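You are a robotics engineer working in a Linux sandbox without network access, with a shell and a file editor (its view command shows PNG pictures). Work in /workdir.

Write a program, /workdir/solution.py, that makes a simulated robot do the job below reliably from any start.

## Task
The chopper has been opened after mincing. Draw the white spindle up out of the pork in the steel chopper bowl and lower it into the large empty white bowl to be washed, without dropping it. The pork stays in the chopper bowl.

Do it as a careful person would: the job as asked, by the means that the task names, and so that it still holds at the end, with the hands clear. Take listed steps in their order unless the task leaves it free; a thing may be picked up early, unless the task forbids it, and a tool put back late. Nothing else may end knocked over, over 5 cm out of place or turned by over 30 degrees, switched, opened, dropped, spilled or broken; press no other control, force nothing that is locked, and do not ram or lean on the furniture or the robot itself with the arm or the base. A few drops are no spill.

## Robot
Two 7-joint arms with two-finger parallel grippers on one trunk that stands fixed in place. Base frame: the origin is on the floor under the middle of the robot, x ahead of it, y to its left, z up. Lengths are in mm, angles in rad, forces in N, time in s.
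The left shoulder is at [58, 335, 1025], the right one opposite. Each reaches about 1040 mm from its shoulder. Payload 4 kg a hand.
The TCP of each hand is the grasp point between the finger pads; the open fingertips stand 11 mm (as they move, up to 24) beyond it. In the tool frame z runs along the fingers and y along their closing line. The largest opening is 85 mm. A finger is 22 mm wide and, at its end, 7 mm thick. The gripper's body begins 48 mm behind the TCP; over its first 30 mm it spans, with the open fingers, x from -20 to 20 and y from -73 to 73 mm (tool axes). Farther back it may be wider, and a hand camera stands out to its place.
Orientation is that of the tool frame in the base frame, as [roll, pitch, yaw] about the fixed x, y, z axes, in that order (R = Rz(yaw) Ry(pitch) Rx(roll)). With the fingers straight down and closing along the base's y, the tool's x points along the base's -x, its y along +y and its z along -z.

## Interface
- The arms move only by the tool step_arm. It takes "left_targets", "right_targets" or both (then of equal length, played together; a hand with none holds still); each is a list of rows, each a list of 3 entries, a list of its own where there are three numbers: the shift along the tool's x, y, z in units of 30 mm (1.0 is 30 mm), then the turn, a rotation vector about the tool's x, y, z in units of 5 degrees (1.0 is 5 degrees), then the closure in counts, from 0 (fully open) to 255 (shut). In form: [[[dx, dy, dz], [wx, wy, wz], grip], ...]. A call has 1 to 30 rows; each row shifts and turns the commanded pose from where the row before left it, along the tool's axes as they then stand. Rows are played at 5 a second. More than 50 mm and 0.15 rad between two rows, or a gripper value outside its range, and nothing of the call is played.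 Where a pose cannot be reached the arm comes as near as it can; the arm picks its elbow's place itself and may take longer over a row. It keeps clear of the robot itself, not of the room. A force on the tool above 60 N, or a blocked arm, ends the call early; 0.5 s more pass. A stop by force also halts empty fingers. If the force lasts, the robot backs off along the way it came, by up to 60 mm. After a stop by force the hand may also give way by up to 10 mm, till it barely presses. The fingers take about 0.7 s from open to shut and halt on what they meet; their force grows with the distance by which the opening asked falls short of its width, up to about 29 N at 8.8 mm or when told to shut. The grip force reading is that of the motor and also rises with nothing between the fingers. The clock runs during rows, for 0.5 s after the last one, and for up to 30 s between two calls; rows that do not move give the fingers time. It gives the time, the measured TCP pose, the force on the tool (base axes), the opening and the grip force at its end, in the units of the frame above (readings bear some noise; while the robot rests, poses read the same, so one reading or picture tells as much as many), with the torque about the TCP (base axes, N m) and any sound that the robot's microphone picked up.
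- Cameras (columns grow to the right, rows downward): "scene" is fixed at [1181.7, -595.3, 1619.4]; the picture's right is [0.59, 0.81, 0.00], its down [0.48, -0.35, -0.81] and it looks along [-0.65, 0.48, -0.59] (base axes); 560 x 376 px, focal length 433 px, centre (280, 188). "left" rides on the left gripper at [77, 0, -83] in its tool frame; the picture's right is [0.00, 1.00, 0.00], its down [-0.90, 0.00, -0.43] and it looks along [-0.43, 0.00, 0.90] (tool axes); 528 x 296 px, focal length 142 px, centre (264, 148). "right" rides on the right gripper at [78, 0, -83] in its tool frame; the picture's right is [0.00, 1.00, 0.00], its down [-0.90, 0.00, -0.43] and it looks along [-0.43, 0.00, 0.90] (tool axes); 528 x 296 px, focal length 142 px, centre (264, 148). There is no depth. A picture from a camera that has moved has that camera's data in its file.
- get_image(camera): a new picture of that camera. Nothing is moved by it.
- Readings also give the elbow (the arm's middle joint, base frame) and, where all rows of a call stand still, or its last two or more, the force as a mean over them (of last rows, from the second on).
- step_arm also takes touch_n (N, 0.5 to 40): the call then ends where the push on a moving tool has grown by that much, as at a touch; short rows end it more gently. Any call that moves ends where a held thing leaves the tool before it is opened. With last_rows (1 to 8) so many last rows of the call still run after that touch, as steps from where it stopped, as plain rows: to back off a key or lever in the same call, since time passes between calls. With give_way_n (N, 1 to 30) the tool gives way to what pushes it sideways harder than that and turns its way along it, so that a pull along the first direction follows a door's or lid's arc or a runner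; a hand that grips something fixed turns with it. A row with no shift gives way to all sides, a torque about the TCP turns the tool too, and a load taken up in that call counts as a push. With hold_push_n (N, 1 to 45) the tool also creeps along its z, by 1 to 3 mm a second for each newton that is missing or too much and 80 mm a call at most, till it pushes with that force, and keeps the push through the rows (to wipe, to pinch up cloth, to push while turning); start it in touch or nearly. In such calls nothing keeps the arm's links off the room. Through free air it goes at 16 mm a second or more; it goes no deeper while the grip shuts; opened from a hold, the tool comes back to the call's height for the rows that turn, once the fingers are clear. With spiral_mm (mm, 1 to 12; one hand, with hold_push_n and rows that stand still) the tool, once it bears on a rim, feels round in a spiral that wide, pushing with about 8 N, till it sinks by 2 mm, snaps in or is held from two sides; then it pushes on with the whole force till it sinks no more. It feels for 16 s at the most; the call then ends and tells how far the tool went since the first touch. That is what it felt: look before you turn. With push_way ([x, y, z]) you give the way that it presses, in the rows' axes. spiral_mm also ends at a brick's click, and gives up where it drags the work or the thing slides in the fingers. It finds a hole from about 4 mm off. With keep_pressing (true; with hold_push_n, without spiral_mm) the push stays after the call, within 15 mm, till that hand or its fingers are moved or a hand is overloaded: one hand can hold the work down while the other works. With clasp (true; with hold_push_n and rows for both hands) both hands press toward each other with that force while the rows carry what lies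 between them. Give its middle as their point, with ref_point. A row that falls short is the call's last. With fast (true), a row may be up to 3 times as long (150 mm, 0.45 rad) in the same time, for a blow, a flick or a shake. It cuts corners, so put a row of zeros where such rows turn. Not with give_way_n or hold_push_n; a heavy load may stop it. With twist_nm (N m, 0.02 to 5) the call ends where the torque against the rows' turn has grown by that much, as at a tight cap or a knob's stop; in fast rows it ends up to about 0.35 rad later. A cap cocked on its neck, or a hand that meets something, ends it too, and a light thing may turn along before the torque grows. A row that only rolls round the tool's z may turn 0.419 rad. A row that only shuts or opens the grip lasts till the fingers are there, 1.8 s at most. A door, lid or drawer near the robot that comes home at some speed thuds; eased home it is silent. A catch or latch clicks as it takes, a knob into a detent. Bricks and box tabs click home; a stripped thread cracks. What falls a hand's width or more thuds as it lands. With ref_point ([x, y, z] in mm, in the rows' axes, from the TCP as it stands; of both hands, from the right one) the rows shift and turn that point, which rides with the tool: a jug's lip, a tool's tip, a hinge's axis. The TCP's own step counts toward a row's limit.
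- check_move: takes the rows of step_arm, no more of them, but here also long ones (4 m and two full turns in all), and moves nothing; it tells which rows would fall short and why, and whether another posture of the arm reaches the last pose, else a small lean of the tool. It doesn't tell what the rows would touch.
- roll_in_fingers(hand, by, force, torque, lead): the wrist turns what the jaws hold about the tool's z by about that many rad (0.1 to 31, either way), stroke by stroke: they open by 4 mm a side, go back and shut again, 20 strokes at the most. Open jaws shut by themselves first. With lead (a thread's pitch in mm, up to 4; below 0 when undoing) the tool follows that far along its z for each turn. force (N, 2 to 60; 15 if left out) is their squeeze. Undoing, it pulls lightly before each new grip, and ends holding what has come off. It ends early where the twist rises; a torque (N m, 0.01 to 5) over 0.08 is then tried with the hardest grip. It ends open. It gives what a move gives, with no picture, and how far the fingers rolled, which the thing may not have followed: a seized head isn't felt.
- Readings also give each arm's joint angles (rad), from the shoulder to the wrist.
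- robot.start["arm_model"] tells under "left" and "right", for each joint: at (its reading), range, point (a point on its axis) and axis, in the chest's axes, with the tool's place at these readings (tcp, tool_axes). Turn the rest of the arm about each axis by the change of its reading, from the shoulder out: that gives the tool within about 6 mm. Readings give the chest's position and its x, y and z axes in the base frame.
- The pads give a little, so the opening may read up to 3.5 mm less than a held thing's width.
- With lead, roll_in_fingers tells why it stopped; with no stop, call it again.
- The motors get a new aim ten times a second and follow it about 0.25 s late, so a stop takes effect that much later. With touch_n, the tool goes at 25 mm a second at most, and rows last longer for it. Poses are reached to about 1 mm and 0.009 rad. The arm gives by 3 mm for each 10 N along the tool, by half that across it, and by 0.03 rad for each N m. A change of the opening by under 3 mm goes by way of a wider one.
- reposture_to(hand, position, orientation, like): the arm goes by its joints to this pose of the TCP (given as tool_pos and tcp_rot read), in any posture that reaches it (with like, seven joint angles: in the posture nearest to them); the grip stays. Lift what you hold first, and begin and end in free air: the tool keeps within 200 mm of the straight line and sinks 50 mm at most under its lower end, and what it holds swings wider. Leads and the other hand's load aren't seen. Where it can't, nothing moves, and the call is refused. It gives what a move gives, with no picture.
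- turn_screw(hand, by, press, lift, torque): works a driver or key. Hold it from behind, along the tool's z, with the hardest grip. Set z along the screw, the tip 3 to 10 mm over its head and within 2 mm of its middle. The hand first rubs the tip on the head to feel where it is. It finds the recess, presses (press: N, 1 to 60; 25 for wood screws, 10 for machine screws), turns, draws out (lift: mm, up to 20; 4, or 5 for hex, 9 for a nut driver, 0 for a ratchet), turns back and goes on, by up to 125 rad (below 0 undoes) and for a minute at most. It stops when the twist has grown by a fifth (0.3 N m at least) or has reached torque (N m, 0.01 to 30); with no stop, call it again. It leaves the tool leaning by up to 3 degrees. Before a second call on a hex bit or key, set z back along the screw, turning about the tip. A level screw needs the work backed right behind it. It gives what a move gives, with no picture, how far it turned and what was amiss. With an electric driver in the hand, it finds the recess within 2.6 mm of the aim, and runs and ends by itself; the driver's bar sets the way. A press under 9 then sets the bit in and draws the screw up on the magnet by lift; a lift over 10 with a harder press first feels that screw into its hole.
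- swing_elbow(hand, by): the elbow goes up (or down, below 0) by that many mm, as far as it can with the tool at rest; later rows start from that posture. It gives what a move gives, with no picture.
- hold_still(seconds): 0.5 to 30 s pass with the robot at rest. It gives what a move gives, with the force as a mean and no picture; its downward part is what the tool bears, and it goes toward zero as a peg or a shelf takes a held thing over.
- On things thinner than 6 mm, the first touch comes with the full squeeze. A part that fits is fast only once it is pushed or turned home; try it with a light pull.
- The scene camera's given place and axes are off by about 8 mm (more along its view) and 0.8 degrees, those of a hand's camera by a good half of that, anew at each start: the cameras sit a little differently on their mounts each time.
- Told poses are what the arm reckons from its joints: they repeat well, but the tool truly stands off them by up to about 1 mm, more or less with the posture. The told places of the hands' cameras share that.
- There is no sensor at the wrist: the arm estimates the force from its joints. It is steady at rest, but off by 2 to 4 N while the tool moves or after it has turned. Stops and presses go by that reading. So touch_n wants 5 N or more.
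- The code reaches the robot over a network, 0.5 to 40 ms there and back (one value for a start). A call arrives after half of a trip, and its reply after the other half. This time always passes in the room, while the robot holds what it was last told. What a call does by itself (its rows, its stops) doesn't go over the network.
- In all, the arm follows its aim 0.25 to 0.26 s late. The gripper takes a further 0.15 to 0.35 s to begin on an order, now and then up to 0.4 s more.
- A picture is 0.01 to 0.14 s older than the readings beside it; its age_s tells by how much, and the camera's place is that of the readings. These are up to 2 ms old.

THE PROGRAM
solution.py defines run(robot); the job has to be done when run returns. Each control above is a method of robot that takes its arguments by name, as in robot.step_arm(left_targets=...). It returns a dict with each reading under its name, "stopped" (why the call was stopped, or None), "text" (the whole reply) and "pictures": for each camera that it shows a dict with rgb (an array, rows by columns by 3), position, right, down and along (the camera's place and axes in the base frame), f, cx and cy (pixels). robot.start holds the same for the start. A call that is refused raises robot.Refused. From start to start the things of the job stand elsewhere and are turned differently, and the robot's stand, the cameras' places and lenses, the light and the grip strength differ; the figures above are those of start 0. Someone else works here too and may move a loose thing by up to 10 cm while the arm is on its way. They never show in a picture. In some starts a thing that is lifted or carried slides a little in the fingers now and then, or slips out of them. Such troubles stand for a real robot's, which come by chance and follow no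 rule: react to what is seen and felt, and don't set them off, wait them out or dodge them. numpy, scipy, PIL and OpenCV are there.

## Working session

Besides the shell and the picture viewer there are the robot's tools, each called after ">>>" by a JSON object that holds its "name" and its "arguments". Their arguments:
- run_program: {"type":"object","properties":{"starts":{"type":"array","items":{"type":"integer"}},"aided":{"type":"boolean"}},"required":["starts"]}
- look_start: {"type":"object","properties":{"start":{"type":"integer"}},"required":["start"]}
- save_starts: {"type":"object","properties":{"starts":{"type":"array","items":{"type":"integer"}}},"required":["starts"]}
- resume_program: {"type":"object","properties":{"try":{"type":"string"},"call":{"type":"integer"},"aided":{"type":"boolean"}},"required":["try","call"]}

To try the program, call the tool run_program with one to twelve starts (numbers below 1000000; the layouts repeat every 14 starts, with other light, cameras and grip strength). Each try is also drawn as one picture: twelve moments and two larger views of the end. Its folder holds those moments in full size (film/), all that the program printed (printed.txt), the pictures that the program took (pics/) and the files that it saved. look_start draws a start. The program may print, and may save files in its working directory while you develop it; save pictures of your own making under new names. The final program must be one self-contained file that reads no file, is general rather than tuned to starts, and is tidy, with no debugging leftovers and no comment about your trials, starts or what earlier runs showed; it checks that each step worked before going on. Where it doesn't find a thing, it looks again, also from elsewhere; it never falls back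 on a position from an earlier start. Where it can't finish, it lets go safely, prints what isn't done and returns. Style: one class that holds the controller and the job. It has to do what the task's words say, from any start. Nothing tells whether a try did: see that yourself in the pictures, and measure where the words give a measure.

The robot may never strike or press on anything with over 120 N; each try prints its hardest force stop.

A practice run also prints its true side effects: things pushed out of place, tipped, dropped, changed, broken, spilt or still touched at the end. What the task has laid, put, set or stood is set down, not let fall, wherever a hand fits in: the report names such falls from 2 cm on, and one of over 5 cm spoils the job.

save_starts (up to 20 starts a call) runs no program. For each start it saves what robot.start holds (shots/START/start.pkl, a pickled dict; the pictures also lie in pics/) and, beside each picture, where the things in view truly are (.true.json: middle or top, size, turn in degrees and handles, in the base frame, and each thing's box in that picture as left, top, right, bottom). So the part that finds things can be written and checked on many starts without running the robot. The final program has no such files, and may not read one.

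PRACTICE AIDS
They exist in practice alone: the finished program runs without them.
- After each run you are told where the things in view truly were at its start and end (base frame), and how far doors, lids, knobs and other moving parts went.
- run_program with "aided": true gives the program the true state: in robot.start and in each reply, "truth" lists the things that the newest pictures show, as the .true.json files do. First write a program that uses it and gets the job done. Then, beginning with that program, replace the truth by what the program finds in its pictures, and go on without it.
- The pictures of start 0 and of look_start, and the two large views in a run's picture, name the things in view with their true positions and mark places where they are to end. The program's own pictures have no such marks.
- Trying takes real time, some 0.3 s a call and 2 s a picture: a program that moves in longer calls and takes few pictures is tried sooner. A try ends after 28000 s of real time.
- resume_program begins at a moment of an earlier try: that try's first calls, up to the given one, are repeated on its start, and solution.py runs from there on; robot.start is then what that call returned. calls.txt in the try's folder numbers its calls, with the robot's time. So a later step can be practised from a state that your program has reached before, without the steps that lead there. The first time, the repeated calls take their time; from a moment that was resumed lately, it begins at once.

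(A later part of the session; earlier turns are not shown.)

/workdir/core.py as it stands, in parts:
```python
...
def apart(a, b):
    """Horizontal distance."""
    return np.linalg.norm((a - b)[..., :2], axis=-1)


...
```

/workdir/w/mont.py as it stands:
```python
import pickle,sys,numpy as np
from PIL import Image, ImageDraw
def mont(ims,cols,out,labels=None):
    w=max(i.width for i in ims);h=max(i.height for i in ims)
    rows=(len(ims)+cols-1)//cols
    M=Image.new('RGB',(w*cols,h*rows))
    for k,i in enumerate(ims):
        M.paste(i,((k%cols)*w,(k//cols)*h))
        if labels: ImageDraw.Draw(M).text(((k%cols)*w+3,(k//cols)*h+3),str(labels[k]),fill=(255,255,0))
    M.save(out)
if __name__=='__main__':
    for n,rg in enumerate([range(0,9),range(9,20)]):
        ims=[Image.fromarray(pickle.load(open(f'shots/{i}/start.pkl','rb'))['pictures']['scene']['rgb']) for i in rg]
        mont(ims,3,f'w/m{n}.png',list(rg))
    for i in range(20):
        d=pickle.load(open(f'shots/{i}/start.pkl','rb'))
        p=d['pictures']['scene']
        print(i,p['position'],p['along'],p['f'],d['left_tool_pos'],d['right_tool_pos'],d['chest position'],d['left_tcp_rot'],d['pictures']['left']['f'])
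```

>>> {"name": "run_program", "arguments": {"starts": [42,43,4244,74847,100314,205091,333346,470001,512912,699981,845094,930103]}}

```text
start 42: the program ran to its end; ended at 57 s after 33 calls; force stops 0; side effects: none; picture: runs/012_start42/film.png
truly, at the start (base frame, mm): white chopper spindle middle [781.0, -119.0, 931.0], turned -90.0 degrees; mince bowl top [822.0, 200.0, 857.0], turned 171.0 degrees
truly, at the end (base frame, mm): white chopper spindle middle [825.0, 201.0, 934.0], turned -68.0 degrees; mince bowl top [822.0, 200.0, 857.0], turned 171.0 degrees; large white bowl middle [822.0, 200.0, 893.0], turned 171.0 degrees; steel chopper bowl middle [781.0, -119.0, 916.0], turned -66.0 degrees; yellow gas hose middle [890.0, 403.0, 827.0]
truly, parts that move: top left drawer unit drawer slides from 0 (shut) to 495 (open) mm: 0 at the start, 0 to 0 on the way, 0 at the end; cooker less key slides from 0 (shut) to 2 (open) mm: -0 at the start, -0 to -0 on the way, -0 at the end; cooker more key slides from 0 (shut) to 2 (open) mm: -0 at the start, -0 to -0 on the way, -0 at the end; cooker power key slides from 0 (shut) to 2 (open) mm: -0 at the start, -0 to -0 on the way, -0 at the end
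The spindle is in the white bowl.

start 43: the program ran to its end; ended at 57 s after 33 calls; force stops 0; side effects: none; picture: runs/012_start43/film.png
truly, at the start (base frame, mm): white chopper spindle middle [781.0, -69.0, 931.0], turned -90.0 degrees; mince bowl top [793.0, 261.0, 857.0], turned -176.0 degrees
truly, at the end (base frame, mm): white chopper spindle middle [796.0, 261.0, 934.0], turned -66.0 degrees; mince bowl top [793.0, 261.0, 857.0], turned -176.0 degrees; large white bowl middle [793.0, 261.0, 893.0], turned -176.0 degrees; steel chopper bowl middle [781.0, -69.0, 916.0], turned -66.0 degrees; yellow gas hose middle [890.0, 453.0, 827.0]
truly, parts that move: top left drawer unit drawer slides from 0 (shut) to 495 (open) mm: 0 at the start, 0 to 0 on the way, 0 at the end; cooker less key slides from 0 (shut) to 2 (open) mm: -0 at the start, -0 to -0 on the way, -0 at the end; cooker more key slides from 0 (shut) to 2 (open) mm: -0 at the start, -0 to -0 on the way, -0 at the end; cooker power key slides from 0 (shut) to 2 (open) mm: -0 at the start, -0 to -0 on the way, -0 at the end
The spindle is in the white bowl.

start 4244: the program ran to its end; ended at 57 s after 33 calls; force stops 0; side effects: none; picture: runs/012_start4244/film.png
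truly, at the start (base frame, mm): white chopper spindle middle [781.0, -119.0, 931.0], turned -90.0 degrees; mince bowl top [763.0, 214.0, 857.0], turned 91.0 degrees; large white bowl middle [763.0, 214.0, 893.0], turned 91.0 degrees
truly, at the end (base frame, mm): white chopper spindle middle [761.0, 214.0, 934.0], turned -67.0 degrees; mince bowl top [763.0, 214.0, 857.0], turned 91.0 degrees; large white bowl middle [763.0, 214.0, 893.0], turned 91.0 degrees; steel chopper bowl middle [781.0, -119.0, 916.0], turned -66.0 degrees; yellow gas hose middle [890.0, 403.0, 827.0]
truly, parts that move: top left drawer unit drawer slides from 0 (shut) to 495 (open) mm: 0 at the start, 0 to 0 on the way, 0 at the end; cooker less key slides from 0 (shut) to 2 (open) mm: -0 at the start, -0 to -0 on the way, -0 at the end; cooker more key slides from 0 (shut) to 2 (open) mm: -0 at the start, -0 to -0 on the way, -0 at the end; cooker power key slides from 0 (shut) to 2 (open) mm: -0 at the start, -0 to -0 on the way, -0 at the end
The spindle is in the white bowl.

start 74847: the program ran to its end; ended at 60 s after 34 calls; force stops 0; side effects: none; picture: runs/012_start74847/film.png
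truly, at the start (base frame, mm): white chopper spindle middle [781.0, -119.0, 931.0], turned -90.0 degrees; mince bowl top [786.0, 179.0, 857.0], turned 177.0 degrees
truly, at the end (base frame, mm): white chopper spindle middle [785.0, 178.0, 934.0], turned -71.0 degrees; mince bowl top [786.0, 179.0, 857.0], turned 177.0 degrees; large white bowl middle [786.0, 179.0, 893.0], turned 177.0 degrees; steel chopper bowl middle [781.0, -119.0, 916.0], turned -66.0 degrees; yellow gas hose middle [890.0, 403.0, 827.0]
truly, parts that move: cooker less key slides from 0 (shut) to 2 (open) mm: -0 at the start, -0 to -0 on the way, -0 at the end; cooker more key slides from 0 (shut) to 2 (open) mm: -0 at the start, -0 to -0 on the way, -0 at the end; cooker power key slides from 0 (shut) to 2 (open) mm: -0 at the start, -0 to -0 on the way, -0 at the end; top left drawer unit drawer slides from 0 (shut) to 495 (open) mm: 0 at the start, 0 to 0 on the way, 0 at the end
The spindle is in the white bowl.

start 100314: the program ran to its end; ended at 57 s after 33 calls; force stops 0; side effects: none; picture: runs/012_start100314/film.png
truly, at the start (base frame, mm): white chopper spindle middle [781.0, -119.0, 931.0], turned -90.0 degrees; mince bowl top [780.0, 215.0, 857.0], turned 177.0 degrees
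truly, at the end (base frame, mm): white chopper spindle middle [778.0, 217.0, 934.0], turned -68.0 degrees; mince bowl top [780.0, 215.0, 857.0], turned 177.0 degrees; large white bowl middle [780.0, 215.0, 893.0], turned 177.0 degrees; steel chopper bowl middle [781.0, -119.0, 916.0], turned -66.0 degrees; yellow gas hose middle [890.0, 403.0, 827.0]
truly, parts that move: top left drawer unit drawer slides from 0 (shut) to 495 (open) mm: 0 at the start, 0 to 0 on the way, 0 at the end; cooker less key slides from 0 (shut) to 2 (open) mm: -0 at the start, -0 to -0 on the way, -0 at the end; cooker more key slides from 0 (shut) to 2 (open) mm: -0 at the start, -0 to -0 on the way, -0 at the end; cooker power key slides from 0 (shut) to 2 (open) mm: -0 at the start, -0 to -0 on the way, -0 at the end
The spindle is in the white bowl.

start 205091: the program ran to its end; ended at 55 s after 36 calls; force stops 0; side effects: none; picture: runs/012_start205091/film.png
truly, at the start (base frame, mm): white chopper spindle middle [781.0, -119.0, 931.0], turned -90.0 degrees; mince bowl top [775.0, 175.0, 857.0], turned -2.0 degrees; large white bowl middle [775.0, 175.0, 893.0], turned -2.0 degrees
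truly, at the end (base frame, mm): white chopper spindle middle [779.0, 175.0, 934.0], turned -73.0 degrees; mince bowl top [775.0, 175.0, 857.0], turned -2.0 degrees; large white bowl middle [775.0, 175.0, 893.0], turned -2.0 degrees; steel chopper bowl middle [781.0, -119.0, 916.0], turned -66.0 degrees; yellow gas hose middle [890.0, 403.0, 827.0]
truly, parts that move: cooker less key slides from 0 (shut) to 2 (open) mm: -0 at the start, -0 to -0 on the way, -0 at the end; cooker more key slides from 0 (shut) to 2 (open) mm: -0 at the start, -0 to -0 on the way, -0 at the end; top left drawer unit drawer slides from 0 (shut) to 495 (open) mm: 0 at the start, 0 to 0 on the way, 0 at the end; cooker power key slides from 0 (shut) to 2 (open) mm: -0 at the start, -0 to -0 on the way, -0 at the end
The spindle is in the white bowl.

start 333346: the program ran to its end; ended at 58 s after 34 calls; force stops 0; side effects: none; picture: runs/012_start333346/film.png
truly, at the start (base frame, mm): white chopper spindle middle [781.0, -119.0, 931.0], turned -90.0 degrees; mince bowl top [758.0, 188.0, 857.0], turned -81.0 degrees; large white bowl middle [758.0, 188.0, 893.0], turned -81.0 degrees
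truly, at the end (base frame, mm): white chopper spindle middle [759.0, 189.0, 934.0], turned -70.0 degrees; mince bowl top [758.0, 188.0, 857.0], turned -81.0 degrees; large white bowl middle [758.0, 188.0, 893.0], turned -81.0 degrees; steel chopper bowl middle [781.0, -119.0, 916.0], turned -66.0 degrees; yellow gas hose middle [890.0, 403.0, 827.0]
truly, parts that move: cooker less key slides from 0 (shut) to 2 (open) mm: -0 at the start, -0 to -0 on the way, -0 at the end; top left drawer unit drawer slides from 0 (shut) to 495 (open) mm: 0 at the start, 0 to 0 on the way, 0 at the end; cooker more key slides from 0 (shut) to 2 (open) mm: -0 at the start, -0 to -0 on the way, -0 at the end; cooker power key slides from 0 (shut) to 2 (open) mm: -0 at the start, -0 to -0 on the way, -0 at the end
The spindle is in the white bowl.

start 470001: the program ran to its end; ended at 58 s after 33 calls; force stops 0; side effects: none; picture: runs/012_start470001/film.png
truly, at the start (base frame, mm): white chopper spindle middle [781.0, -119.0, 931.0], turned -90.0 degrees; mince bowl top [765.0, 165.0, 857.0], turned 90.0 degrees
truly, at the end (base frame, mm): white chopper spindle middle [763.0, 164.0, 934.0], turned -72.0 degrees; mince bowl top [765.0, 165.0, 857.0], turned 89.0 degrees; large white bowl middle [765.0, 165.0, 893.0], turned 89.0 degrees; steel chopper bowl middle [781.0, -119.0, 916.0], turned -66.0 degrees
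truly, parts that move: top left drawer unit drawer slides from 0 (shut) to 495 (open) mm: 0 at the start, 0 to 0 on the way, 0 at the end; cooker less key slides from 0 (shut) to 2 (open) mm: -0 at the start, -0 to -0 on the way, -0 at the end; cooker more key slides from 0 (shut) to 2 (open) mm: -0 at the start, -0 to -0 on the way, -0 at the end; cooker power key slides from 0 (shut) to 2 (open) mm: -0 at the start, -0 to -0 on the way, -0 at the end
The spindle is in the white bowl.

start 512912: the program ran to its end; ended at 59 s after 34 calls; force stops 0; side effects: none; picture: runs/012_start512912/film.png
truly, at the start (base frame, mm): white chopper spindle middle [831.0, -169.0, 931.0], turned -90.0 degrees; mince bowl top [892.0, 128.0, 857.0], turned 178.0 degrees
truly, at the end (base frame, mm): white chopper spindle middle [895.0, 127.0, 934.0], turned -72.0 degrees; mince bowl top [892.0, 128.0, 857.0], turned 178.0 degrees; large white bowl middle [892.0, 128.0, 893.0], turned 178.0 degrees; steel chopper bowl middle [831.0, -169.0, 916.0], turned -66.0 degrees; yellow gas hose middle [940.0, 353.0, 827.0]
truly, parts that move: top left drawer unit drawer slides from 0 (shut) to 495 (open) mm: 0 at the start, 0 to 0 on the way, 0 at the end; cooker less key slides from 0 (shut) to 2 (open) mm: -0 at the start, -0 to -0 on the way, -0 at the end; cooker more key slides from 0 (shut) to 2 (open) mm: -0 at the start, -0 to -0 on the way, -0 at the end; cooker power key slides from 0 (shut) to 2 (open) mm: -0 at the start, -0 to -0 on the way, -0 at the end
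The spindle is in the white bowl.

start 699981: the program ran to its end; ended at 56 s after 33 calls; force stops 0; side effects: none; picture: runs/012_start699981/film.png
truly, at the start (base frame, mm): white chopper spindle middle [781.0, -119.0, 931.0], turned -90.0 degrees; mince bowl top [849.0, 202.0, 857.0], turned 179.0 degrees
truly, at the end (base frame, mm): white chopper spindle middle [849.0, 202.0, 934.0], turned -68.0 degrees; mince bowl top [849.0, 202.0, 857.0], turned 179.0 degrees; large white bowl middle [849.0, 202.0, 893.0], turned 179.0 degrees; steel chopper bowl middle [781.0, -119.0, 916.0], turned -66.0 degrees; yellow gas hose middle [890.0, 403.0, 827.0]
truly, parts that move: top left drawer unit drawer slides from 0 (shut) to 495 (open) mm: 0 at the start, 0 to 0 on the way, 0 at the end; cooker less key slides from 0 (shut) to 2 (open) mm: -0 at the start, -0 to -0 on the way, -0 at the end; cooker more key slides from 0 (shut) to 2 (open) mm: -0 at the start, -0 to -0 on the way, -0 at the end; cooker power key slides from 0 (shut) to 2 (open) mm: -0 at the start, -0 to -0 on the way, -0 at the end
The spindle is in the white bowl.

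start 845094: the program ran to its end; ended at 58 s after 33 calls; force stops 0; side effects: none; picture: runs/012_start845094/film.png
truly, at the start (base frame, mm): white chopper spindle middle [831.0, -69.0, 931.0], turned -90.0 degrees; mince bowl top [991.0, 232.0, 857.0], turned 179.0 degrees
truly, at the end (base frame, mm): white chopper spindle middle [992.0, 233.0, 934.0], turned -67.0 degrees; mince bowl top [991.0, 232.0, 857.0], turned 179.0 degrees; large white bowl middle [991.0, 232.0, 893.0], turned 179.0 degrees; steel chopper bowl middle [831.0, -69.0, 916.0], turned -66.0 degrees; yellow gas hose middle [940.0, 454.0, 827.0]; black wire rack middle [1197.0, 171.0, 902.0], turned -88.0 degrees; sponge middle [1218.0, 190.0, 908.0]; white drip tray middle [1190.0, 171.0, 870.0], turned -88.0 degrees; granite stone middle [1128.0, 416.0, 870.0], turned -90.0 degrees
truly, parts that move: top left drawer unit drawer slides from 0 (shut) to 495 (open) mm: 0 at the start, 0 to 0 on the way, 0 at the end; cooker less key slides from 0 (shut) to 2 (open) mm: -0 at the start, -0 to -0 on the way, -0 at the end; cooker more key slides from 0 (shut) to 2 (open) mm: -0 at the start, -0 to -0 on the way, -0 at the end; cooker power key slides from 0 (shut) to 2 (open) mm: -0 at the start, -0 to -0 on the way, -0 at the end
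The spindle is in the white bowl.

start 930103: the program ran to its end; ended at 60 s after 34 calls; force stops 0; side effects: none; picture: runs/012_start930103/film.png
truly, at the start (base frame, mm): white chopper spindle middle [781.0, -119.0, 931.0], turned -90.0 degrees; mince bowl top [835.0, 198.0, 857.0], turned 171.0 degrees; steel chopper bowl middle [781.0, -119.0, 916.0], turned -66.0 degrees
truly, at the end (base frame, mm): white chopper spindle middle [836.0, 200.0, 934.0], turned -68.0 degrees; mince bowl top [835.0, 198.0, 857.0], turned 171.0 degrees; large white bowl middle [835.0, 198.0, 893.0], turned 171.0 degrees; steel chopper bowl middle [781.0, -119.0, 916.0], turned -66.0 degrees; yellow gas hose middle [890.0, 404.0, 827.0]
truly, parts that move: cooker less key slides from 0 (shut) to 2 (open) mm: -0 at the start, -0 to -0 on the way, -0 at the end; cooker more key slides from 0 (shut) to 2 (open) mm: -0 at the start, -0 to -0 on the way, -0 at the end; cooker power key slides from 0 (shut) to 2 (open) mm: -0 at the start, -0 to -0 on the way, -0 at the end; top left drawer unit drawer slides from 0 (shut) to 495 (open) mm: 0 at the start, 0 to 0 on the way, 0 at the end
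The spindle is in the white bowl.
```

View /workdir/runs/012_start205091/film.png

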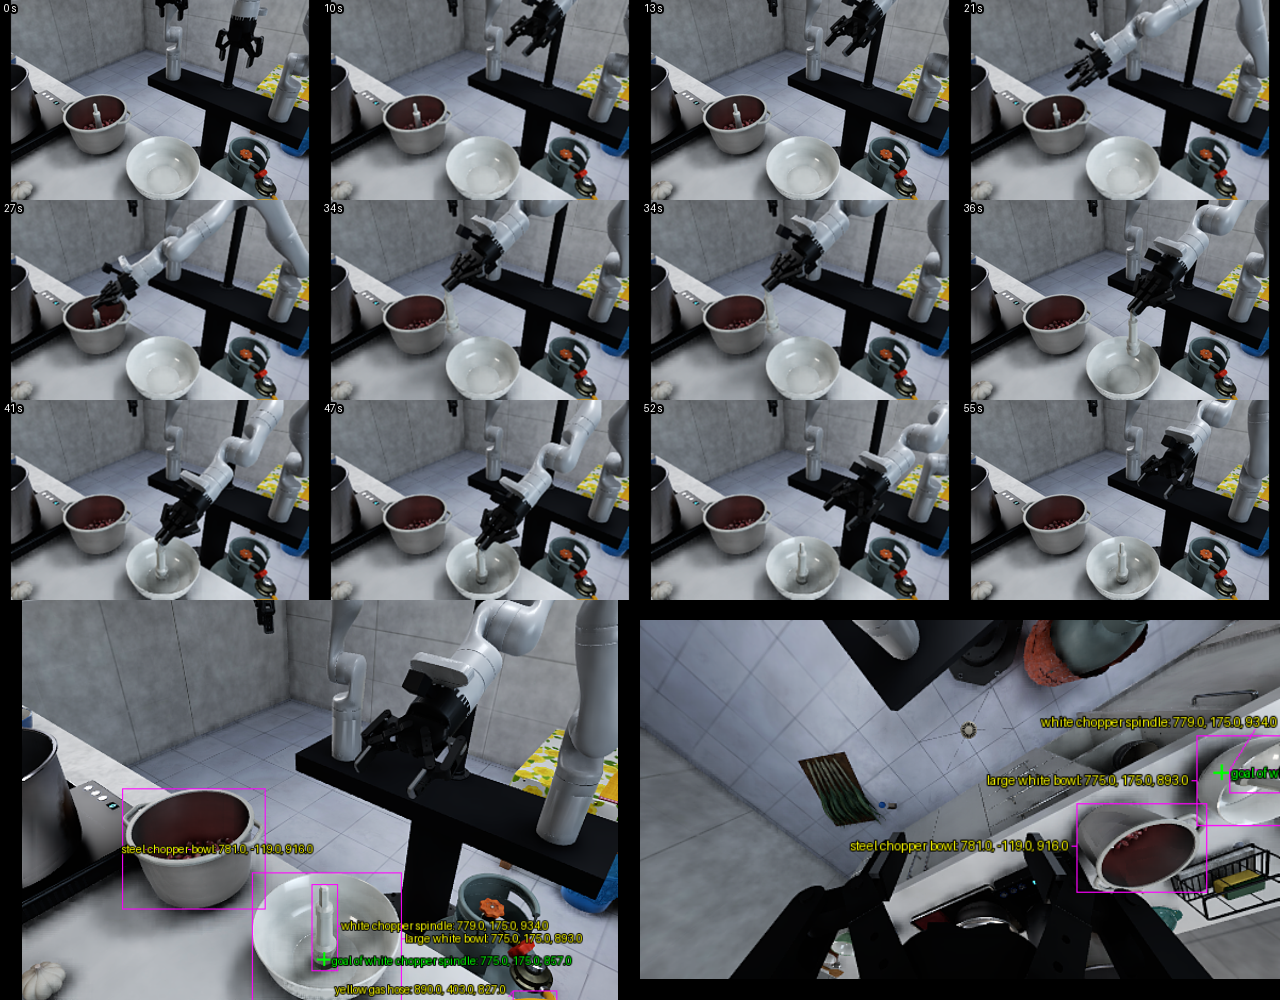

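>>> {"name": "run_program", "arguments": {"starts": [52,53,14010,28011,140012,280008,420005,560007,700013,840001,980009,994003]}}

```text
start 52: the program ran to its end; ended at 61 s after 34 calls; force stops 0; side effects: none; picture: runs/013_start52/film.png
truly, at the start (base frame, mm): white chopper spindle middle [831.0, -69.0, 931.0], turned -90.0 degrees; mince bowl top [807.0, 239.0, 857.0], turned -96.0 degrees
truly, at the end (base frame, mm): white chopper spindle middle [807.0, 241.0, 934.0], turned -68.0 degrees; mince bowl top [807.0, 239.0, 857.0], turned -96.0 degrees; large white bowl middle [807.0, 239.0, 893.0], turned -96.0 degrees; steel chopper bowl middle [831.0, -69.0, 916.0], turned -66.0 degrees
truly, parts that move: cooker less key slides from 0 (shut) to 2 (open) mm: -0 at the start, -0 to -0 on the way, -0 at the end; cooker more key slides from 0 (shut) to 2 (open) mm: -0 at the start, -0 to -0 on the way, -0 at the end; cooker power key slides from 0 (shut) to 2 (open) mm: -0 at the start, -0 to -0 on the way, -0 at the end; top left drawer unit drawer slides from 0 (shut) to 495 (open) mm: 0 at the start, 0 to 0 on the way, 0 at the end
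The spindle is in the white bowl.

start 53: the program ran to its end; ended at 54 s after 33 calls; force stops 0; side effects: none; picture: runs/013_start53/film.png
truly, at the start (base frame, mm): white chopper spindle middle [781.0, -119.0, 931.0], turned -90.0 degrees
truly, at the end (base frame, mm): white chopper spindle middle [786.0, 196.0, 934.0], turned -69.0 degrees; mince bowl top [786.0, 197.0, 857.0], turned -78.0 degrees; large white bowl middle [786.0, 197.0, 893.0], turned -78.0 degrees; steel chopper bowl middle [781.0, -119.0, 916.0], turned -66.0 degrees; yellow gas hose middle [890.0, 403.0, 827.0]
truly, parts that move: cooker more key slides from 0 (shut) to 2 (open) mm: -0 at the start, -0 to -0 on the way, -0 at the end; cooker power key slides from 0 (shut) to 2 (open) mm: -0 at the start, -0 to -0 on the way, -0 at the end; top left drawer unit drawer slides from 0 (shut) to 495 (open) mm: 0 at the start, 0 to 0 on the way, 0 at the end; cooker less key slides from 0 (shut) to 2 (open) mm: -0 at the start, -0 to -0 on the way, -0 at the end
The spindle is in the white bowl.

start 14010: the program ran to its end; ended at 55 s after 33 calls; force stops 0; side effects: none; picture: runs/013_start14010/film.png
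truly, at the start (base frame, mm): white chopper spindle middle [831.0, -69.0, 931.0], turned -90.0 degrees; mince bowl top [807.0, 239.0, 857.0], turned -96.0 degrees
truly, at the end (base frame, mm): white chopper spindle middle [807.0, 240.0, 934.0], turned -69.0 degrees; mince bowl top [807.0, 239.0, 857.0], turned -96.0 degrees; large white bowl middle [807.0, 239.0, 893.0], turned -96.0 degrees; steel chopper bowl middle [831.0, -69.0, 916.0], turned -66.0 degrees
truly, parts that move: top left drawer unit drawer slides from 0 (shut) to 495 (open) mm: 0 at the start, 0 to 0 on the way, 0 at the end; cooker less key slides from 0 (shut) to 2 (open) mm: -0 at the start, -0 to -0 on the way, -0 at the end; cooker more key slides from 0 (shut) to 2 (open) mm: -0 at the start, -0 to -0 on the way, -0 at the end; cooker power key slides from 0 (shut) to 2 (open) mm: -0 at the start, -0 to -0 on the way, -0 at the end
The spindle is in the white bowl.

start 28011: the program ran to its end; ended at 55 s after 33 calls; force stops 0; side effects: none; picture: runs/013_start28011/film.png
truly, at the start (base frame, mm): white chopper spindle middle [781.0, -119.0, 931.0], turned -90.0 degrees; mince bowl top [786.0, 197.0, 857.0], turned -78.0 degrees
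truly, at the end (base frame, mm): white chopper spindle middle [788.0, 197.0, 934.0], turned -69.0 degrees; mince bowl top [786.0, 197.0, 857.0], turned -78.0 degrees; large white bowl middle [786.0, 197.0, 893.0], turned -78.0 degrees; steel chopper bowl middle [781.0, -119.0, 916.0], turned -66.0 degrees; yellow gas hose middle [890.0, 403.0, 827.0]
truly, parts that move: top left drawer unit drawer slides from 0 (shut) to 495 (open) mm: 0 at the start, 0 to 0 on the way, 0 at the end; cooker less key slides from 0 (shut) to 2 (open) mm: -0 at the start, -0 to -0 on the way, -0 at the end; cooker more key slides from 0 (shut) to 2 (open) mm: -0 at the start, -0 to -0 on the way, -0 at the end; cooker power key slides from 0 (shut) to 2 (open) mm: -0 at the start, -0 to -0 on the way, -0 at the end
The spindle is in the white bowl.

start 140012: the program ran to its end; ended at 57 s after 33 calls; force stops 0; side effects: none; picture: runs/013_start140012/film.png
truly, at the start (base frame, mm): white chopper spindle middle [831.0, -69.0, 931.0], turned -90.0 degrees; mince bowl top [991.0, 232.0, 857.0], turned 179.0 degrees
truly, at the end (base frame, mm): white chopper spindle middle [991.0, 231.0, 934.0], turned -68.0 degrees; mince bowl top [991.0, 232.0, 857.0], turned 179.0 degrees; large white bowl middle [991.0, 232.0, 893.0], turned 179.0 degrees; steel chopper bowl middle [831.0, -69.0, 916.0], turned -66.0 degrees; yellow gas hose middle [940.0, 453.0, 827.0]; black wire rack middle [1197.0, 171.0, 902.0], turned -89.0 degrees; sponge middle [1218.0, 190.0, 908.0]; white drip tray middle [1190.0, 171.0, 870.0], turned -89.0 degrees; granite stone middle [1129.0, 416.0, 870.0], turned -90.0 degrees
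truly, parts that move: top left drawer unit drawer slides from 0 (shut) to 495 (open) mm: 0 at the start, 0 to 0 on the way, 0 at the end; cooker less key slides from 0 (shut) to 2 (open) mm: -0 at the start, -0 to -0 on the way, -0 at the end; cooker more key slides from 0 (shut) to 2 (open) mm: -0 at the start, -0 to -0 on the way, -0 at the end; cooker power key slides from 0 (shut) to 2 (open) mm: -0 at the start, -0 to -0 on the way, -0 at the end
The spindle is in the white bowl.

start 280008: the program ran to its end; ended at 59 s after 34 calls; force stops 0; side effects: none; picture: runs/013_start280008/film.png
truly, at the start (base frame, mm): white chopper spindle middle [831.0, -169.0, 931.0], turned -90.0 degrees; mince bowl top [892.0, 128.0, 857.0], turned 178.0 degrees
truly, at the end (base frame, mm): white chopper spindle middle [895.0, 128.0, 934.0], turned -72.0 degrees; mince bowl top [892.0, 128.0, 857.0], turned 178.0 degrees; large white bowl middle [892.0, 128.0, 893.0], turned 178.0 degrees; steel chopper bowl middle [831.0, -169.0, 916.0], turned -66.0 degrees; yellow gas hose middle [940.0, 353.0, 827.0]
truly, parts that move: top left drawer unit drawer slides from 0 (shut) to 495 (open) mm: 0 at the start, 0 to 0 on the way, 0 at the end; cooker less key slides from 0 (shut) to 2 (open) mm: -0 at the start, -0 to -0 on the way, -0 at the end; cooker more key slides from 0 (shut) to 2 (open) mm: -0 at the start, -0 to -0 on the way, -0 at the end; cooker power key slides from 0 (shut) to 2 (open) mm: -0 at the start, -0 to -0 on the way, -0 at the end
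The spindle is in the white bowl.

start 420005: the program ran to its end; ended at 56 s after 33 calls; force stops 0; side effects: none; picture: runs/013_start420005/film.png
truly, at the start (base frame, mm): white chopper spindle middle [781.0, -119.0, 931.0], turned -90.0 degrees; mince bowl top [775.0, 175.0, 857.0], turned -2.0 degrees
truly, at the end (base frame, mm): white chopper spindle middle [775.0, 175.0, 934.0], turned -72.0 degrees; mince bowl top [775.0, 175.0, 857.0], turned -2.0 degrees; large white bowl middle [775.0, 175.0, 893.0], turned -2.0 degrees; steel chopper bowl middle [781.0, -119.0, 916.0], turned -66.0 degrees; yellow gas hose middle [890.0, 403.0, 827.0]
truly, parts that move: cooker less key slides from 0 (shut) to 2 (open) mm: -0 at the start, -0 to -0 on the way, -0 at the end; cooker more key slides from 0 (shut) to 2 (open) mm: -0 at the start, -0 to -0 on the way, -0 at the end; cooker power key slides from 0 (shut) to 2 (open) mm: -0 at the start, -0 to -0 on the way, -0 at the end; top left drawer unit drawer slides from 0 (shut) to 495 (open) mm: 0 at the start, 0 to 0 on the way, 0 at the end
The spindle is in the white bowl.

start 560007: the program ran to its end; ended at 56 s after 34 calls; force stops 0; side effects: none; picture: runs/013_start560007/film.png
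truly, at the start (base frame, mm): white chopper spindle middle [781.0, -119.0, 931.0], turned -90.0 degrees; mince bowl top [765.0, 165.0, 857.0], turned 89.0 degrees; steel chopper bowl middle [781.0, -119.0, 916.0], turned -66.0 degrees
truly, at the end (base frame, mm): white chopper spindle middle [767.0, 165.0, 934.0], turned -73.0 degrees; mince bowl top [765.0, 165.0, 857.0], turned 89.0 degrees; large white bowl middle [765.0, 165.0, 893.0], turned 89.0 degrees; steel chopper bowl middle [781.0, -119.0, 916.0], turned -66.0 degrees
truly, parts that move: cooker less key slides from 0 (shut) to 2 (open) mm: -0 at the start, -0 to -0 on the way, -0 at the end; cooker more key slides from 0 (shut) to 2 (open) mm: -0 at the start, -0 to -0 on the way, -0 at the end; cooker power key slides from 0 (shut) to 2 (open) mm: -0 at the start, -0 to -0 on the way, -0 at the end; top left drawer unit drawer slides from 0 (shut) to 495 (open) mm: 0 at the start, 0 to 0 on the way, 0 at the end
The spindle is in the white bowl.

start 700013: the program ran to its end; ended at 56 s after 33 calls; force stops 0; side effects: none; picture: runs/013_start700013/film.png
truly, at the start (base frame, mm): white chopper spindle middle [781.0, -119.0, 931.0], turned -90.0 degrees; mince bowl top [835.0, 198.0, 857.0], turned 171.0 degrees
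truly, at the end (base frame, mm): white chopper spindle middle [838.0, 197.0, 934.0], turned -70.0 degrees; mince bowl top [835.0, 198.0, 857.0], turned 171.0 degrees; large white bowl middle [835.0, 198.0, 893.0], turned 171.0 degrees; steel chopper bowl middle [781.0, -119.0, 916.0], turned -66.0 degrees; yellow gas hose middle [890.0, 403.0, 827.0]
truly, parts that move: top left drawer unit drawer slides from 0 (shut) to 495 (open) mm: 0 at the start, 0 to 0 on the way, 0 at the end; cooker less key slides from 0 (shut) to 2 (open) mm: -0 at the start, -0 to -0 on the way, -0 at the end; cooker more key slides from 0 (shut) to 2 (open) mm: -0 at the start, -0 to -0 on the way, -0 at the end; cooker power key slides from 0 (shut) to 2 (open) mm: -0 at the start, -0 to -0 on the way, -0 at the end
The spindle is in the white bowl.

start 840001: the program ran to its end; ended at 56 s after 34 calls; force stops 0; side effects: none; picture: runs/013_start840001/film.png
truly, at the start (base frame, mm): white chopper spindle middle [781.0, -69.0, 931.0], turned -90.0 degrees; mince bowl top [793.0, 261.0, 857.0], turned -176.0 degrees; steel chopper bowl middle [781.0, -69.0, 916.0], turned -66.0 degrees; large white bowl middle [793.0, 261.0, 893.0], turned -176.0 degrees
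truly, at the end (base frame, mm): white chopper spindle middle [792.0, 260.0, 934.0], turned -66.0 degrees; mince bowl top [793.0, 261.0, 857.0], turned -176.0 degrees; large white bowl middle [793.0, 261.0, 893.0], turned -176.0 degrees; steel chopper bowl middle [781.0, -69.0, 916.0], turned -66.0 degrees; yellow gas hose middle [890.0, 453.0, 827.0]
truly, parts that move: cooker less key slides from 0 (shut) to 2 (open) mm: -0 at the start, -0 to -0 on the way, -0 at the end; cooker more key slides from 0 (shut) to 2 (open) mm: -0 at the start, -0 to -0 on the way, -0 at the end; cooker power key slides from 0 (shut) to 2 (open) mm: -0 at the start, -0 to -0 on the way, -0 at the end; top left drawer unit drawer slides from 0 (shut) to 495 (open) mm: 0 at the start, 0 to 0 on the way, 0 at the end
The spindle is in the white bowl.

start 980009: the program ran to its end; ended at 54 s after 33 calls; force stops 0; side effects: none; picture: runs/013_start980009/film.png
truly, at the start (base frame, mm): white chopper spindle middle [781.0, -119.0, 931.0], turned -90.0 degrees; mince bowl top [849.0, 202.0, 857.0], turned 179.0 degrees
truly, at the end (base frame, mm): white chopper spindle middle [851.0, 202.0, 934.0], turned -68.0 degrees; mince bowl top [849.0, 202.0, 857.0], turned 179.0 degrees; large white bowl middle [849.0, 202.0, 893.0], turned 179.0 degrees; steel chopper bowl middle [781.0, -119.0, 916.0], turned -66.0 degrees; yellow gas hose middle [890.0, 404.0, 827.0]
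truly, parts that move: top left drawer unit drawer slides from 0 (shut) to 495 (open) mm: 0 at the start, 0 to 0 on the way, 0 at the end; cooker less key slides from 0 (shut) to 2 (open) mm: -0 at the start, -0 to -0 on the way, -0 at the end; cooker more key slides from 0 (shut) to 2 (open) mm: -0 at the start, -0 to -0 on the way, -0 at the end; cooker power key slides from 0 (shut) to 2 (open) mm: -0 at the start, -0 to -0 on the way, -0 at the end
The spindle is in the white bowl.

start 994003: the program ran to its end; ended at 54 s after 33 calls; force stops 0; side effects: none; picture: runs/013_start994003/film.png
truly, at the start (base frame, mm): white chopper spindle middle [781.0, -119.0, 931.0], turned -90.0 degrees; mince bowl top [786.0, 179.0, 857.0], turned 177.0 degrees
truly, at the end (base frame, mm): white chopper spindle middle [789.0, 179.0, 934.0], turned -71.0 degrees; mince bowl top [786.0, 179.0, 857.0], turned 177.0 degrees; large white bowl middle [786.0, 179.0, 893.0], turned 177.0 degrees; steel chopper bowl middle [781.0, -119.0, 916.0], turned -66.0 degrees; yellow gas hose middle [890.0, 403.0, 827.0]
truly, parts that move: top left drawer unit drawer slides from 0 (shut) to 495 (open) mm: 0 at the start, 0 to 0 on the way, 0 at the end; cooker less key slides from 0 (shut) to 2 (open) mm: -0 at the start, -0 to -0 on the way, -0 at the end; cooker more key slides from 0 (shut) to 2 (open) mm: -0 at the start, -0 to -0 on the way, -0 at the end; cooker power key slides from 0 (shut) to 2 (open) mm: -0 at the start, -0 to -0 on the way, -0 at the end
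The spindle is in the white bowl.
```

```bash
cd /workdir && cp core.py w/final.py && python3 - <<'EOF'
import glob,sys; sys.path.insert(0,'w')
from mont import mont
from PIL import Image
D=sorted(glob.glob('runs/01[23]_start*'))
ims=[Image.open(sorted(glob.glob(d+'/pics/*left.png'))[-1]).convert('RGB').crop((194,45,334,185)).resize((196,196),Image.BICUBIC) for d in D]
mont(ims,6,'w/z.png',[d.split('start')[1] for d in D])
EOF
cat > w/tail_shift.py <<'EOF'


_Job = SpindleJob
class SpindleJob(_Job):
    n = 0
    def bring_into_bowl(self):
        self.n += 1
        k = int(np.argmin([apart(self.bowl, np.array([x, y, 0])) for x, y in ((822, 200), (793, 261), (763, 214), (991, 232))]))
        if self.n == 1:
            self.bowl = self.bowl + [[100, 0, 0], [-70, -70, 0], [0, 100, 0], [-100, 0, 0]][k]
        super().bring_into_bowl()
EOF
cat core.py w/tail_shift.py w/tail_fault.py > solution.py
```

```text
(no output)
```

>>> {"name": "run_program", "arguments": {"starts": [0,1,2,12], "aided": true}}

```text
start 0: the program ran to its end; ended at 102 s after 77 calls; force stops 0; side effects: none; picture: runs/014_start0/film.png
truly, at the start (base frame, mm): white chopper spindle middle [781.0, -119.0, 931.0], turned -90.0 degrees; mince bowl top [822.0, 200.0, 857.0], turned 171.0 degrees
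truly, at the end (base frame, mm): white chopper spindle middle [818.0, 199.0, 934.0], turned -70.0 degrees; mince bowl top [822.0, 200.0, 857.0], turned 171.0 degrees; large white bowl middle [822.0, 200.0, 893.0], turned 171.0 degrees; steel chopper bowl middle [781.0, -119.0, 916.0], turned -66.0 degrees; yellow gas hose middle [890.0, 403.0, 827.0]
truly, parts that move: cooker less key slides from 0 (shut) to 2 (open) mm: -0 at the start, -0 to -0 on the way, -0 at the end; top left drawer unit drawer slides from 0 (shut) to 495 (open) mm: 0 at the start, 0 to 0 on the way, 0 at the end; cooker more key slides from 0 (shut) to 2 (open) mm: -0 at the start, -0 to -0 on the way, -0 at the end; cooker power key slides from 0 (shut) to 2 (open) mm: -0 at the start, -0 to -0 on the way, -0 at the end
Trouble: the left hand fell short: out of reach
The spindle is in the white bowl.

start 1: the program ran to its end; ended at 97 s after 62 calls; force stops 0; side effects: none; picture: runs/014_start1/film.png
truly, at the start (base frame, mm): white chopper spindle middle [781.0, -69.0, 931.0], turned -90.0 degrees; mince bowl top [793.0, 261.0, 857.0], turned -176.0 degrees; steel chopper bowl middle [781.0, -69.0, 916.0], turned -66.0 degrees
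truly, at the end (base frame, mm): white chopper spindle middle [788.0, 262.0, 934.0], turned -63.0 degrees; mince bowl top [793.0, 261.0, 857.0], turned -176.0 degrees; large white bowl middle [793.0, 261.0, 893.0], turned -176.0 degrees; steel chopper bowl middle [781.0, -69.0, 916.0], turned -66.0 degrees; yellow gas hose middle [890.0, 453.0, 827.0]
truly, parts that move: cooker less key slides from 0 (shut) to 2 (open) mm: -0 at the start, -0 to -0 on the way, -0 at the end; cooker more key slides from 0 (shut) to 2 (open) mm: -0 at the start, -0 to -0 on the way, -0 at the end; top left drawer unit drawer slides from 0 (shut) to 495 (open) mm: 0 at the start, 0 to 0 on the way, 0 at the end; cooker power key slides from 0 (shut) to 2 (open) mm: -0 at the start, -0 to -0 on the way, -0 at the end
Trouble: the spindle slipped out of the fingers
The spindle is in the white bowl, but it was dropped on the way.

start 2: the program ran to its end; ended at 95 s after 61 calls; force stops 0; side effects: none; picture: runs/014_start2/film.png
truly, at the start (base frame, mm): white chopper spindle middle [781.0, -119.0, 931.0], turned -90.0 degrees; mince bowl top [763.0, 214.0, 857.0], turned 91.0 degrees; steel chopper bowl middle [781.0, -119.0, 916.0], turned -66.0 degrees
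truly, at the end (base frame, mm): white chopper spindle middle [762.0, 214.0, 934.0], turned -68.0 degrees; mince bowl top [763.0, 214.0, 857.0], turned 91.0 degrees; large white bowl middle [763.0, 214.0, 893.0], turned 91.0 degrees; steel chopper bowl middle [781.0, -119.0, 916.0], turned -66.0 degrees; yellow gas hose middle [890.0, 403.0, 827.0]
truly, parts that move: top left drawer unit drawer slides from 0 (shut) to 495 (open) mm: 0 at the start, 0 to 0 on the way, 0 at the end; cooker less key slides from 0 (shut) to 2 (open) mm: -0 at the start, -0 to -0 on the way, -0 at the end; cooker more key slides from 0 (shut) to 2 (open) mm: -0 at the start, -0 to -0 on the way, -0 at the end; cooker power key slides from 0 (shut) to 2 (open) mm: -0 at the start, -0 to -0 on the way, -0 at the end
Trouble: the spindle slipped out of the fingers
The spindle is in the white bowl, but it was dropped on the way.

start 12: the program ran to its end; ended at 96 s after 61 calls; force stops 0; side effects: none; picture: runs/014_start12/film.png
truly, at the start (base frame, mm): white chopper spindle middle [831.0, -69.0, 931.0], turned -90.0 degrees; mince bowl top [991.0, 232.0, 857.0], turned 179.0 degrees; steel chopper bowl middle [831.0, -69.0, 916.0], turned -66.0 degrees
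truly, at the end (base frame, mm): white chopper spindle middle [991.0, 231.0, 934.0], turned -66.0 degrees; mince bowl top [991.0, 232.0, 857.0], turned 179.0 degrees; large white bowl middle [991.0, 232.0, 893.0], turned 179.0 degrees; steel chopper bowl middle [831.0, -69.0, 916.0], turned -66.0 degrees; yellow gas hose middle [940.0, 453.0, 827.0]; black wire rack middle [1197.0, 171.0, 902.0], turned -89.0 degrees; sponge middle [1218.0, 190.0, 908.0]; white drip tray middle [1190.0, 171.0, 870.0], turned -89.0 degrees; granite stone middle [1129.0, 416.0, 870.0], turned -90.0 degrees
truly, parts that move: cooker less key slides from 0 (shut) to 2 (open) mm: -0 at the start, -0 to -0 on the way, -0 at the end; top left drawer unit drawer slides from 0 (shut) to 495 (open) mm: 0 at the start, 0 to 0 on the way, 0 at the end; cooker more key slides from 0 (shut) to 2 (open) mm: -0 at the start, -0 to -0 on the way, -0 at the end; cooker power key slides from 0 (shut) to 2 (open) mm: -0 at the start, -0 to -0 on the way, -0 at the end
Trouble: the spindle slipped out of the fingers
The spindle is in the white bowl, but it was dropped on the way.
```

```bash
cd /workdir && cp w/final.py solution.py && cmp solution.py core.py && wc -l solution.py && grep -nE "open\(|pickle|truth|\.save|print\(" solution.py
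```

```text
595 solution.py
576:            print(f"Trouble: {trouble}")
588:                print(f"The spindle is in the white bowl{mishap}.")
591:        print(f"Not done: {amiss}.")
```

View /workdir/w/z.png

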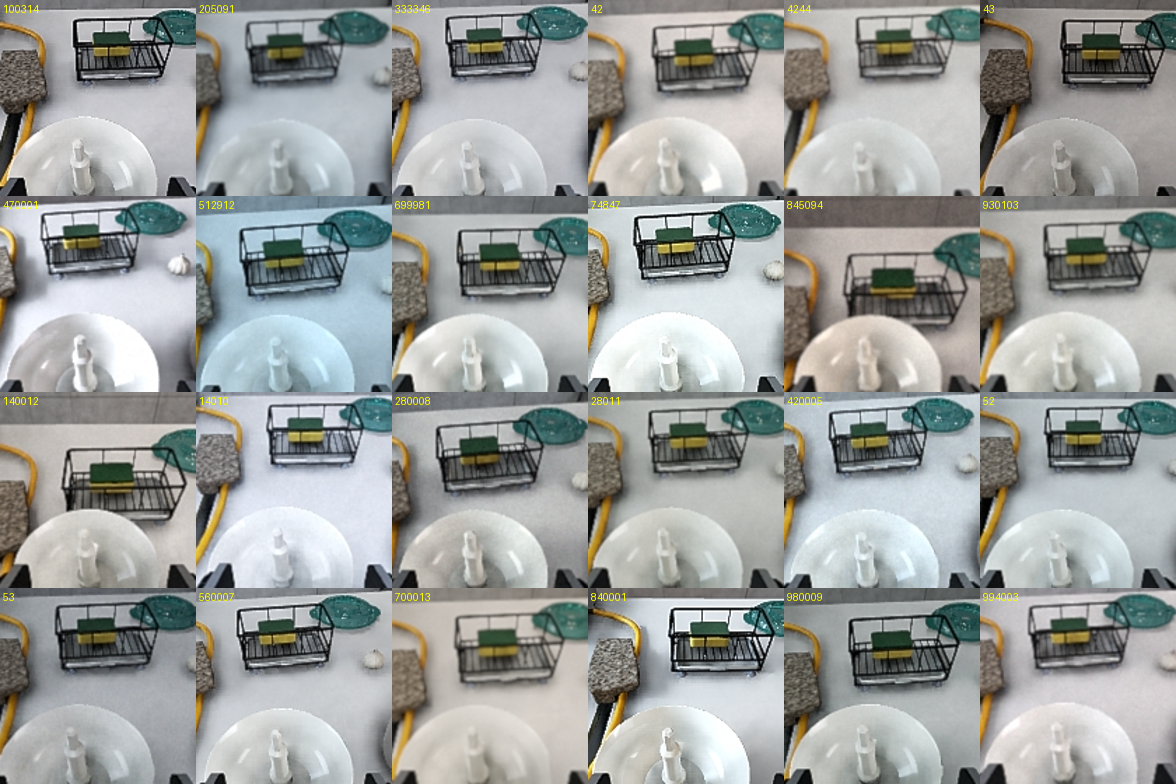

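```bash
cd /workdir && cmp solution.py w/final.py && python3 - <<'EOF'
import glob,sys; sys.path.insert(0,'w')
from mont import mont
from PIL import Image
D=sorted(glob.glob('runs/01[23]_start*'))
ims=[Image.open(sorted(glob.glob(d+'/pics/*left.png'))[-1]).convert('RGB').crop((184,115,344,255)) for d in D]
mont(ims,6,'w/z.png',[d.split('start')[1] for d in D])
EOF
```

```text
(no output)
```

View /workdir/w/z.png

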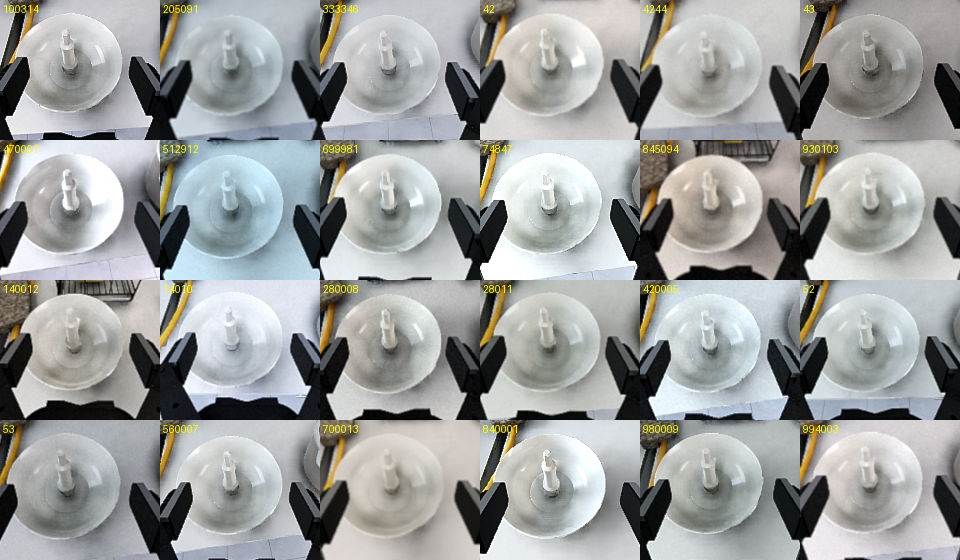

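>>> {"name": "run_program", "arguments": {"starts": [777,8888,91234,314159,271828,618033]}}

```text
start 777: the program ran to its end; ended at 59 s after 34 calls; force stops 0; side effects: none; picture: runs/015_start777/film.png
truly, at the start (base frame, mm): white chopper spindle middle [781.0, -119.0, 931.0], turned -90.0 degrees; mince bowl top [765.0, 165.0, 857.0], turned 89.0 degrees; steel chopper bowl middle [781.0, -119.0, 916.0], turned -66.0 degrees; large white bowl middle [765.0, 165.0, 893.0], turned 89.0 degrees
truly, at the end (base frame, mm): white chopper spindle middle [766.0, 164.0, 934.0], turned -72.0 degrees; mince bowl top [765.0, 165.0, 857.0], turned 89.0 degrees; large white bowl middle [765.0, 165.0, 893.0], turned 89.0 degrees; steel chopper bowl middle [781.0, -119.0, 916.0], turned -66.0 degrees
truly, parts that move: top left drawer unit drawer slides from 0 (shut) to 495 (open) mm: 0 at the start, 0 to 0 on the way, 0 at the end; cooker less key slides from 0 (shut) to 2 (open) mm: -0 at the start, -0 to -0 on the way, -0 at the end; cooker more key slides from 0 (shut) to 2 (open) mm: -0 at the start, -0 to -0 on the way, -0 at the end
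The spindle is in the white bowl.

start 8888: the program ran to its end; ended at 58 s after 34 calls; force stops 0; side effects: none; picture: runs/015_start8888/film.png
truly, at the start (base frame, mm): white chopper spindle middle [831.0, -69.0, 931.0], turned -90.0 degrees; mince bowl top [991.0, 232.0, 857.0], turned 179.0 degrees; steel chopper bowl middle [831.0, -69.0, 916.0], turned -66.0 degrees
truly, at the end (base frame, mm): white chopper spindle middle [990.0, 231.0, 934.0], turned -67.0 degrees; mince bowl top [991.0, 232.0, 857.0], turned 179.0 degrees; large white bowl middle [991.0, 232.0, 893.0], turned 179.0 degrees; steel chopper bowl middle [831.0, -69.0, 916.0], turned -66.0 degrees; yellow gas hose middle [940.0, 453.0, 827.0]; black wire rack middle [1197.0, 171.0, 902.0], turned -89.0 degrees; sponge middle [1218.0, 190.0, 908.0]; white drip tray middle [1190.0, 171.0, 870.0], turned -89.0 degrees; granite stone middle [1129.0, 416.0, 870.0], turned -90.0 degrees
truly, parts that move: cooker less key slides from 0 (shut) to 2 (open) mm: -0 at the start, -0 to -0 on the way, -0 at the end; cooker more key slides from 0 (shut) to 2 (open) mm: -0 at the start, -0 to -0 on the way, -0 at the end; top left drawer unit drawer slides from 0 (shut) to 495 (open) mm: 0 at the start, 0 to 0 on the way, 0 at the end; cooker power key slides from 0 (shut) to 2 (open) mm: -0 at the start, -0 to -0 on the way, -0 at the end
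The spindle is in the white bowl.

start 91234: the program ran to its end; ended at 62 s after 34 calls; force stops 0; side effects: none; picture: runs/015_start91234/film.png
truly, at the start (base frame, mm): white chopper spindle middle [831.0, -69.0, 931.0], turned -90.0 degrees; mince bowl top [807.0, 239.0, 857.0], turned -96.0 degrees
truly, at the end (base frame, mm): white chopper spindle middle [808.0, 241.0, 934.0], turned -69.0 degrees; mince bowl top [807.0, 239.0, 857.0], turned -96.0 degrees; large white bowl middle [807.0, 239.0, 893.0], turned -96.0 degrees; steel chopper bowl middle [831.0, -69.0, 916.0], turned -66.0 degrees
truly, parts that move: cooker less key slides from 0 (shut) to 2 (open) mm: -0 at the start, -0 to -0 on the way, -0 at the end; cooker more key slides from 0 (shut) to 2 (open) mm: -0 at the start, -0 to -0 on the way, -0 at the end; top left drawer unit drawer slides from 0 (shut) to 495 (open) mm: 0 at the start, 0 to 0 on the way, 0 at the end; cooker power key slides from 0 (shut) to 2 (open) mm: -0 at the start, -0 to -0 on the way, -0 at the end
The spindle is in the white bowl.

start 314159: the program ran to its end; ended at 62 s after 34 calls; force stops 0; side effects: none; picture: runs/015_start314159/film.png
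truly, at the start (base frame, mm): white chopper spindle middle [781.0, -119.0, 931.0], turned -90.0 degrees; mince bowl top [835.0, 198.0, 857.0], turned 171.0 degrees
truly, at the end (base frame, mm): white chopper spindle middle [836.0, 196.0, 934.0], turned -68.0 degrees; mince bowl top [835.0, 198.0, 857.0], turned 171.0 degrees; large white bowl middle [835.0, 198.0, 893.0], turned 171.0 degrees; steel chopper bowl middle [781.0, -119.0, 916.0], turned -66.0 degrees; yellow gas hose middle [890.0, 403.0, 827.0]
truly, parts that move: cooker less key slides from 0 (shut) to 2 (open) mm: -0 at the start, -0 to -0 on the way, -0 at the end; cooker more key slides from 0 (shut) to 2 (open) mm: -0 at the start, -0 to -0 on the way, -0 at the end; cooker power key slides from 0 (shut) to 2 (open) mm: -0 at the start, -0 to -0 on the way, -0 at the end; top left drawer unit drawer slides from 0 (shut) to 495 (open) mm: 0 at the start, 0 to 0 on the way, 0 at the end
The spindle is in the white bowl.

start 271828: the program ran to its end; ended at 56 s after 33 calls; force stops 0; side effects: none; picture: runs/015_start271828/film.png
truly, at the start (base frame, mm): white chopper spindle middle [781.0, -119.0, 931.0], turned -90.0 degrees; mince bowl top [780.0, 215.0, 857.0], turned 177.0 degrees
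truly, at the end (base frame, mm): white chopper spindle middle [778.0, 216.0, 934.0], turned -68.0 degrees; mince bowl top [780.0, 215.0, 857.0], turned 177.0 degrees; large white bowl middle [780.0, 215.0, 893.0], turned 177.0 degrees; steel chopper bowl middle [781.0, -119.0, 916.0], turned -66.0 degrees; yellow gas hose middle [890.0, 403.0, 827.0]
truly, parts that move: top left drawer unit drawer slides from 0 (shut) to 495 (open) mm: 0 at the start, 0 to 0 on the way, 0 at the end; cooker less key slides from 0 (shut) to 2 (open) mm: -0 at the start, -0 to -0 on the way, -0 at the end; cooker more key slides from 0 (shut) to 2 (open) mm: -0 at the start, -0 to -0 on the way, -0 at the end
The spindle is in the white bowl.

start 618033: the program ran to its end; ended at 56 s after 34 calls; force stops 0; side effects: none; picture: runs/015_start618033/film.png
truly, at the start (base frame, mm): white chopper spindle middle [781.0, -119.0, 931.0], turned -90.0 degrees; mince bowl top [786.0, 179.0, 857.0], turned 177.0 degrees
truly, at the end (base frame, mm): white chopper spindle middle [788.0, 178.0, 934.0], turned -71.0 degrees; mince bowl top [786.0, 179.0, 857.0], turned 177.0 degrees; large white bowl middle [786.0, 179.0, 893.0], turned 177.0 degrees; steel chopper bowl middle [781.0, -119.0, 916.0], turned -66.0 degrees; yellow gas hose middle [890.0, 403.0, 827.0]
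truly, parts that move: cooker less key slides from 0 (shut) to 2 (open) mm: -0 at the start, -0 to -0 on the way, -0 at the end; cooker more key slides from 0 (shut) to 2 (open) mm: -0 at the start, -0 to -0 on the way, -0 at the end; cooker power key slides from 0 (shut) to 2 (open) mm: -0 at the start, -0 to -0 on the way, -0 at the end; top left drawer unit drawer slides from 0 (shut) to 495 (open) mm: 0 at the start, 0 to 0 on the way, 0 at the end
The spindle is in the white bowl.
```

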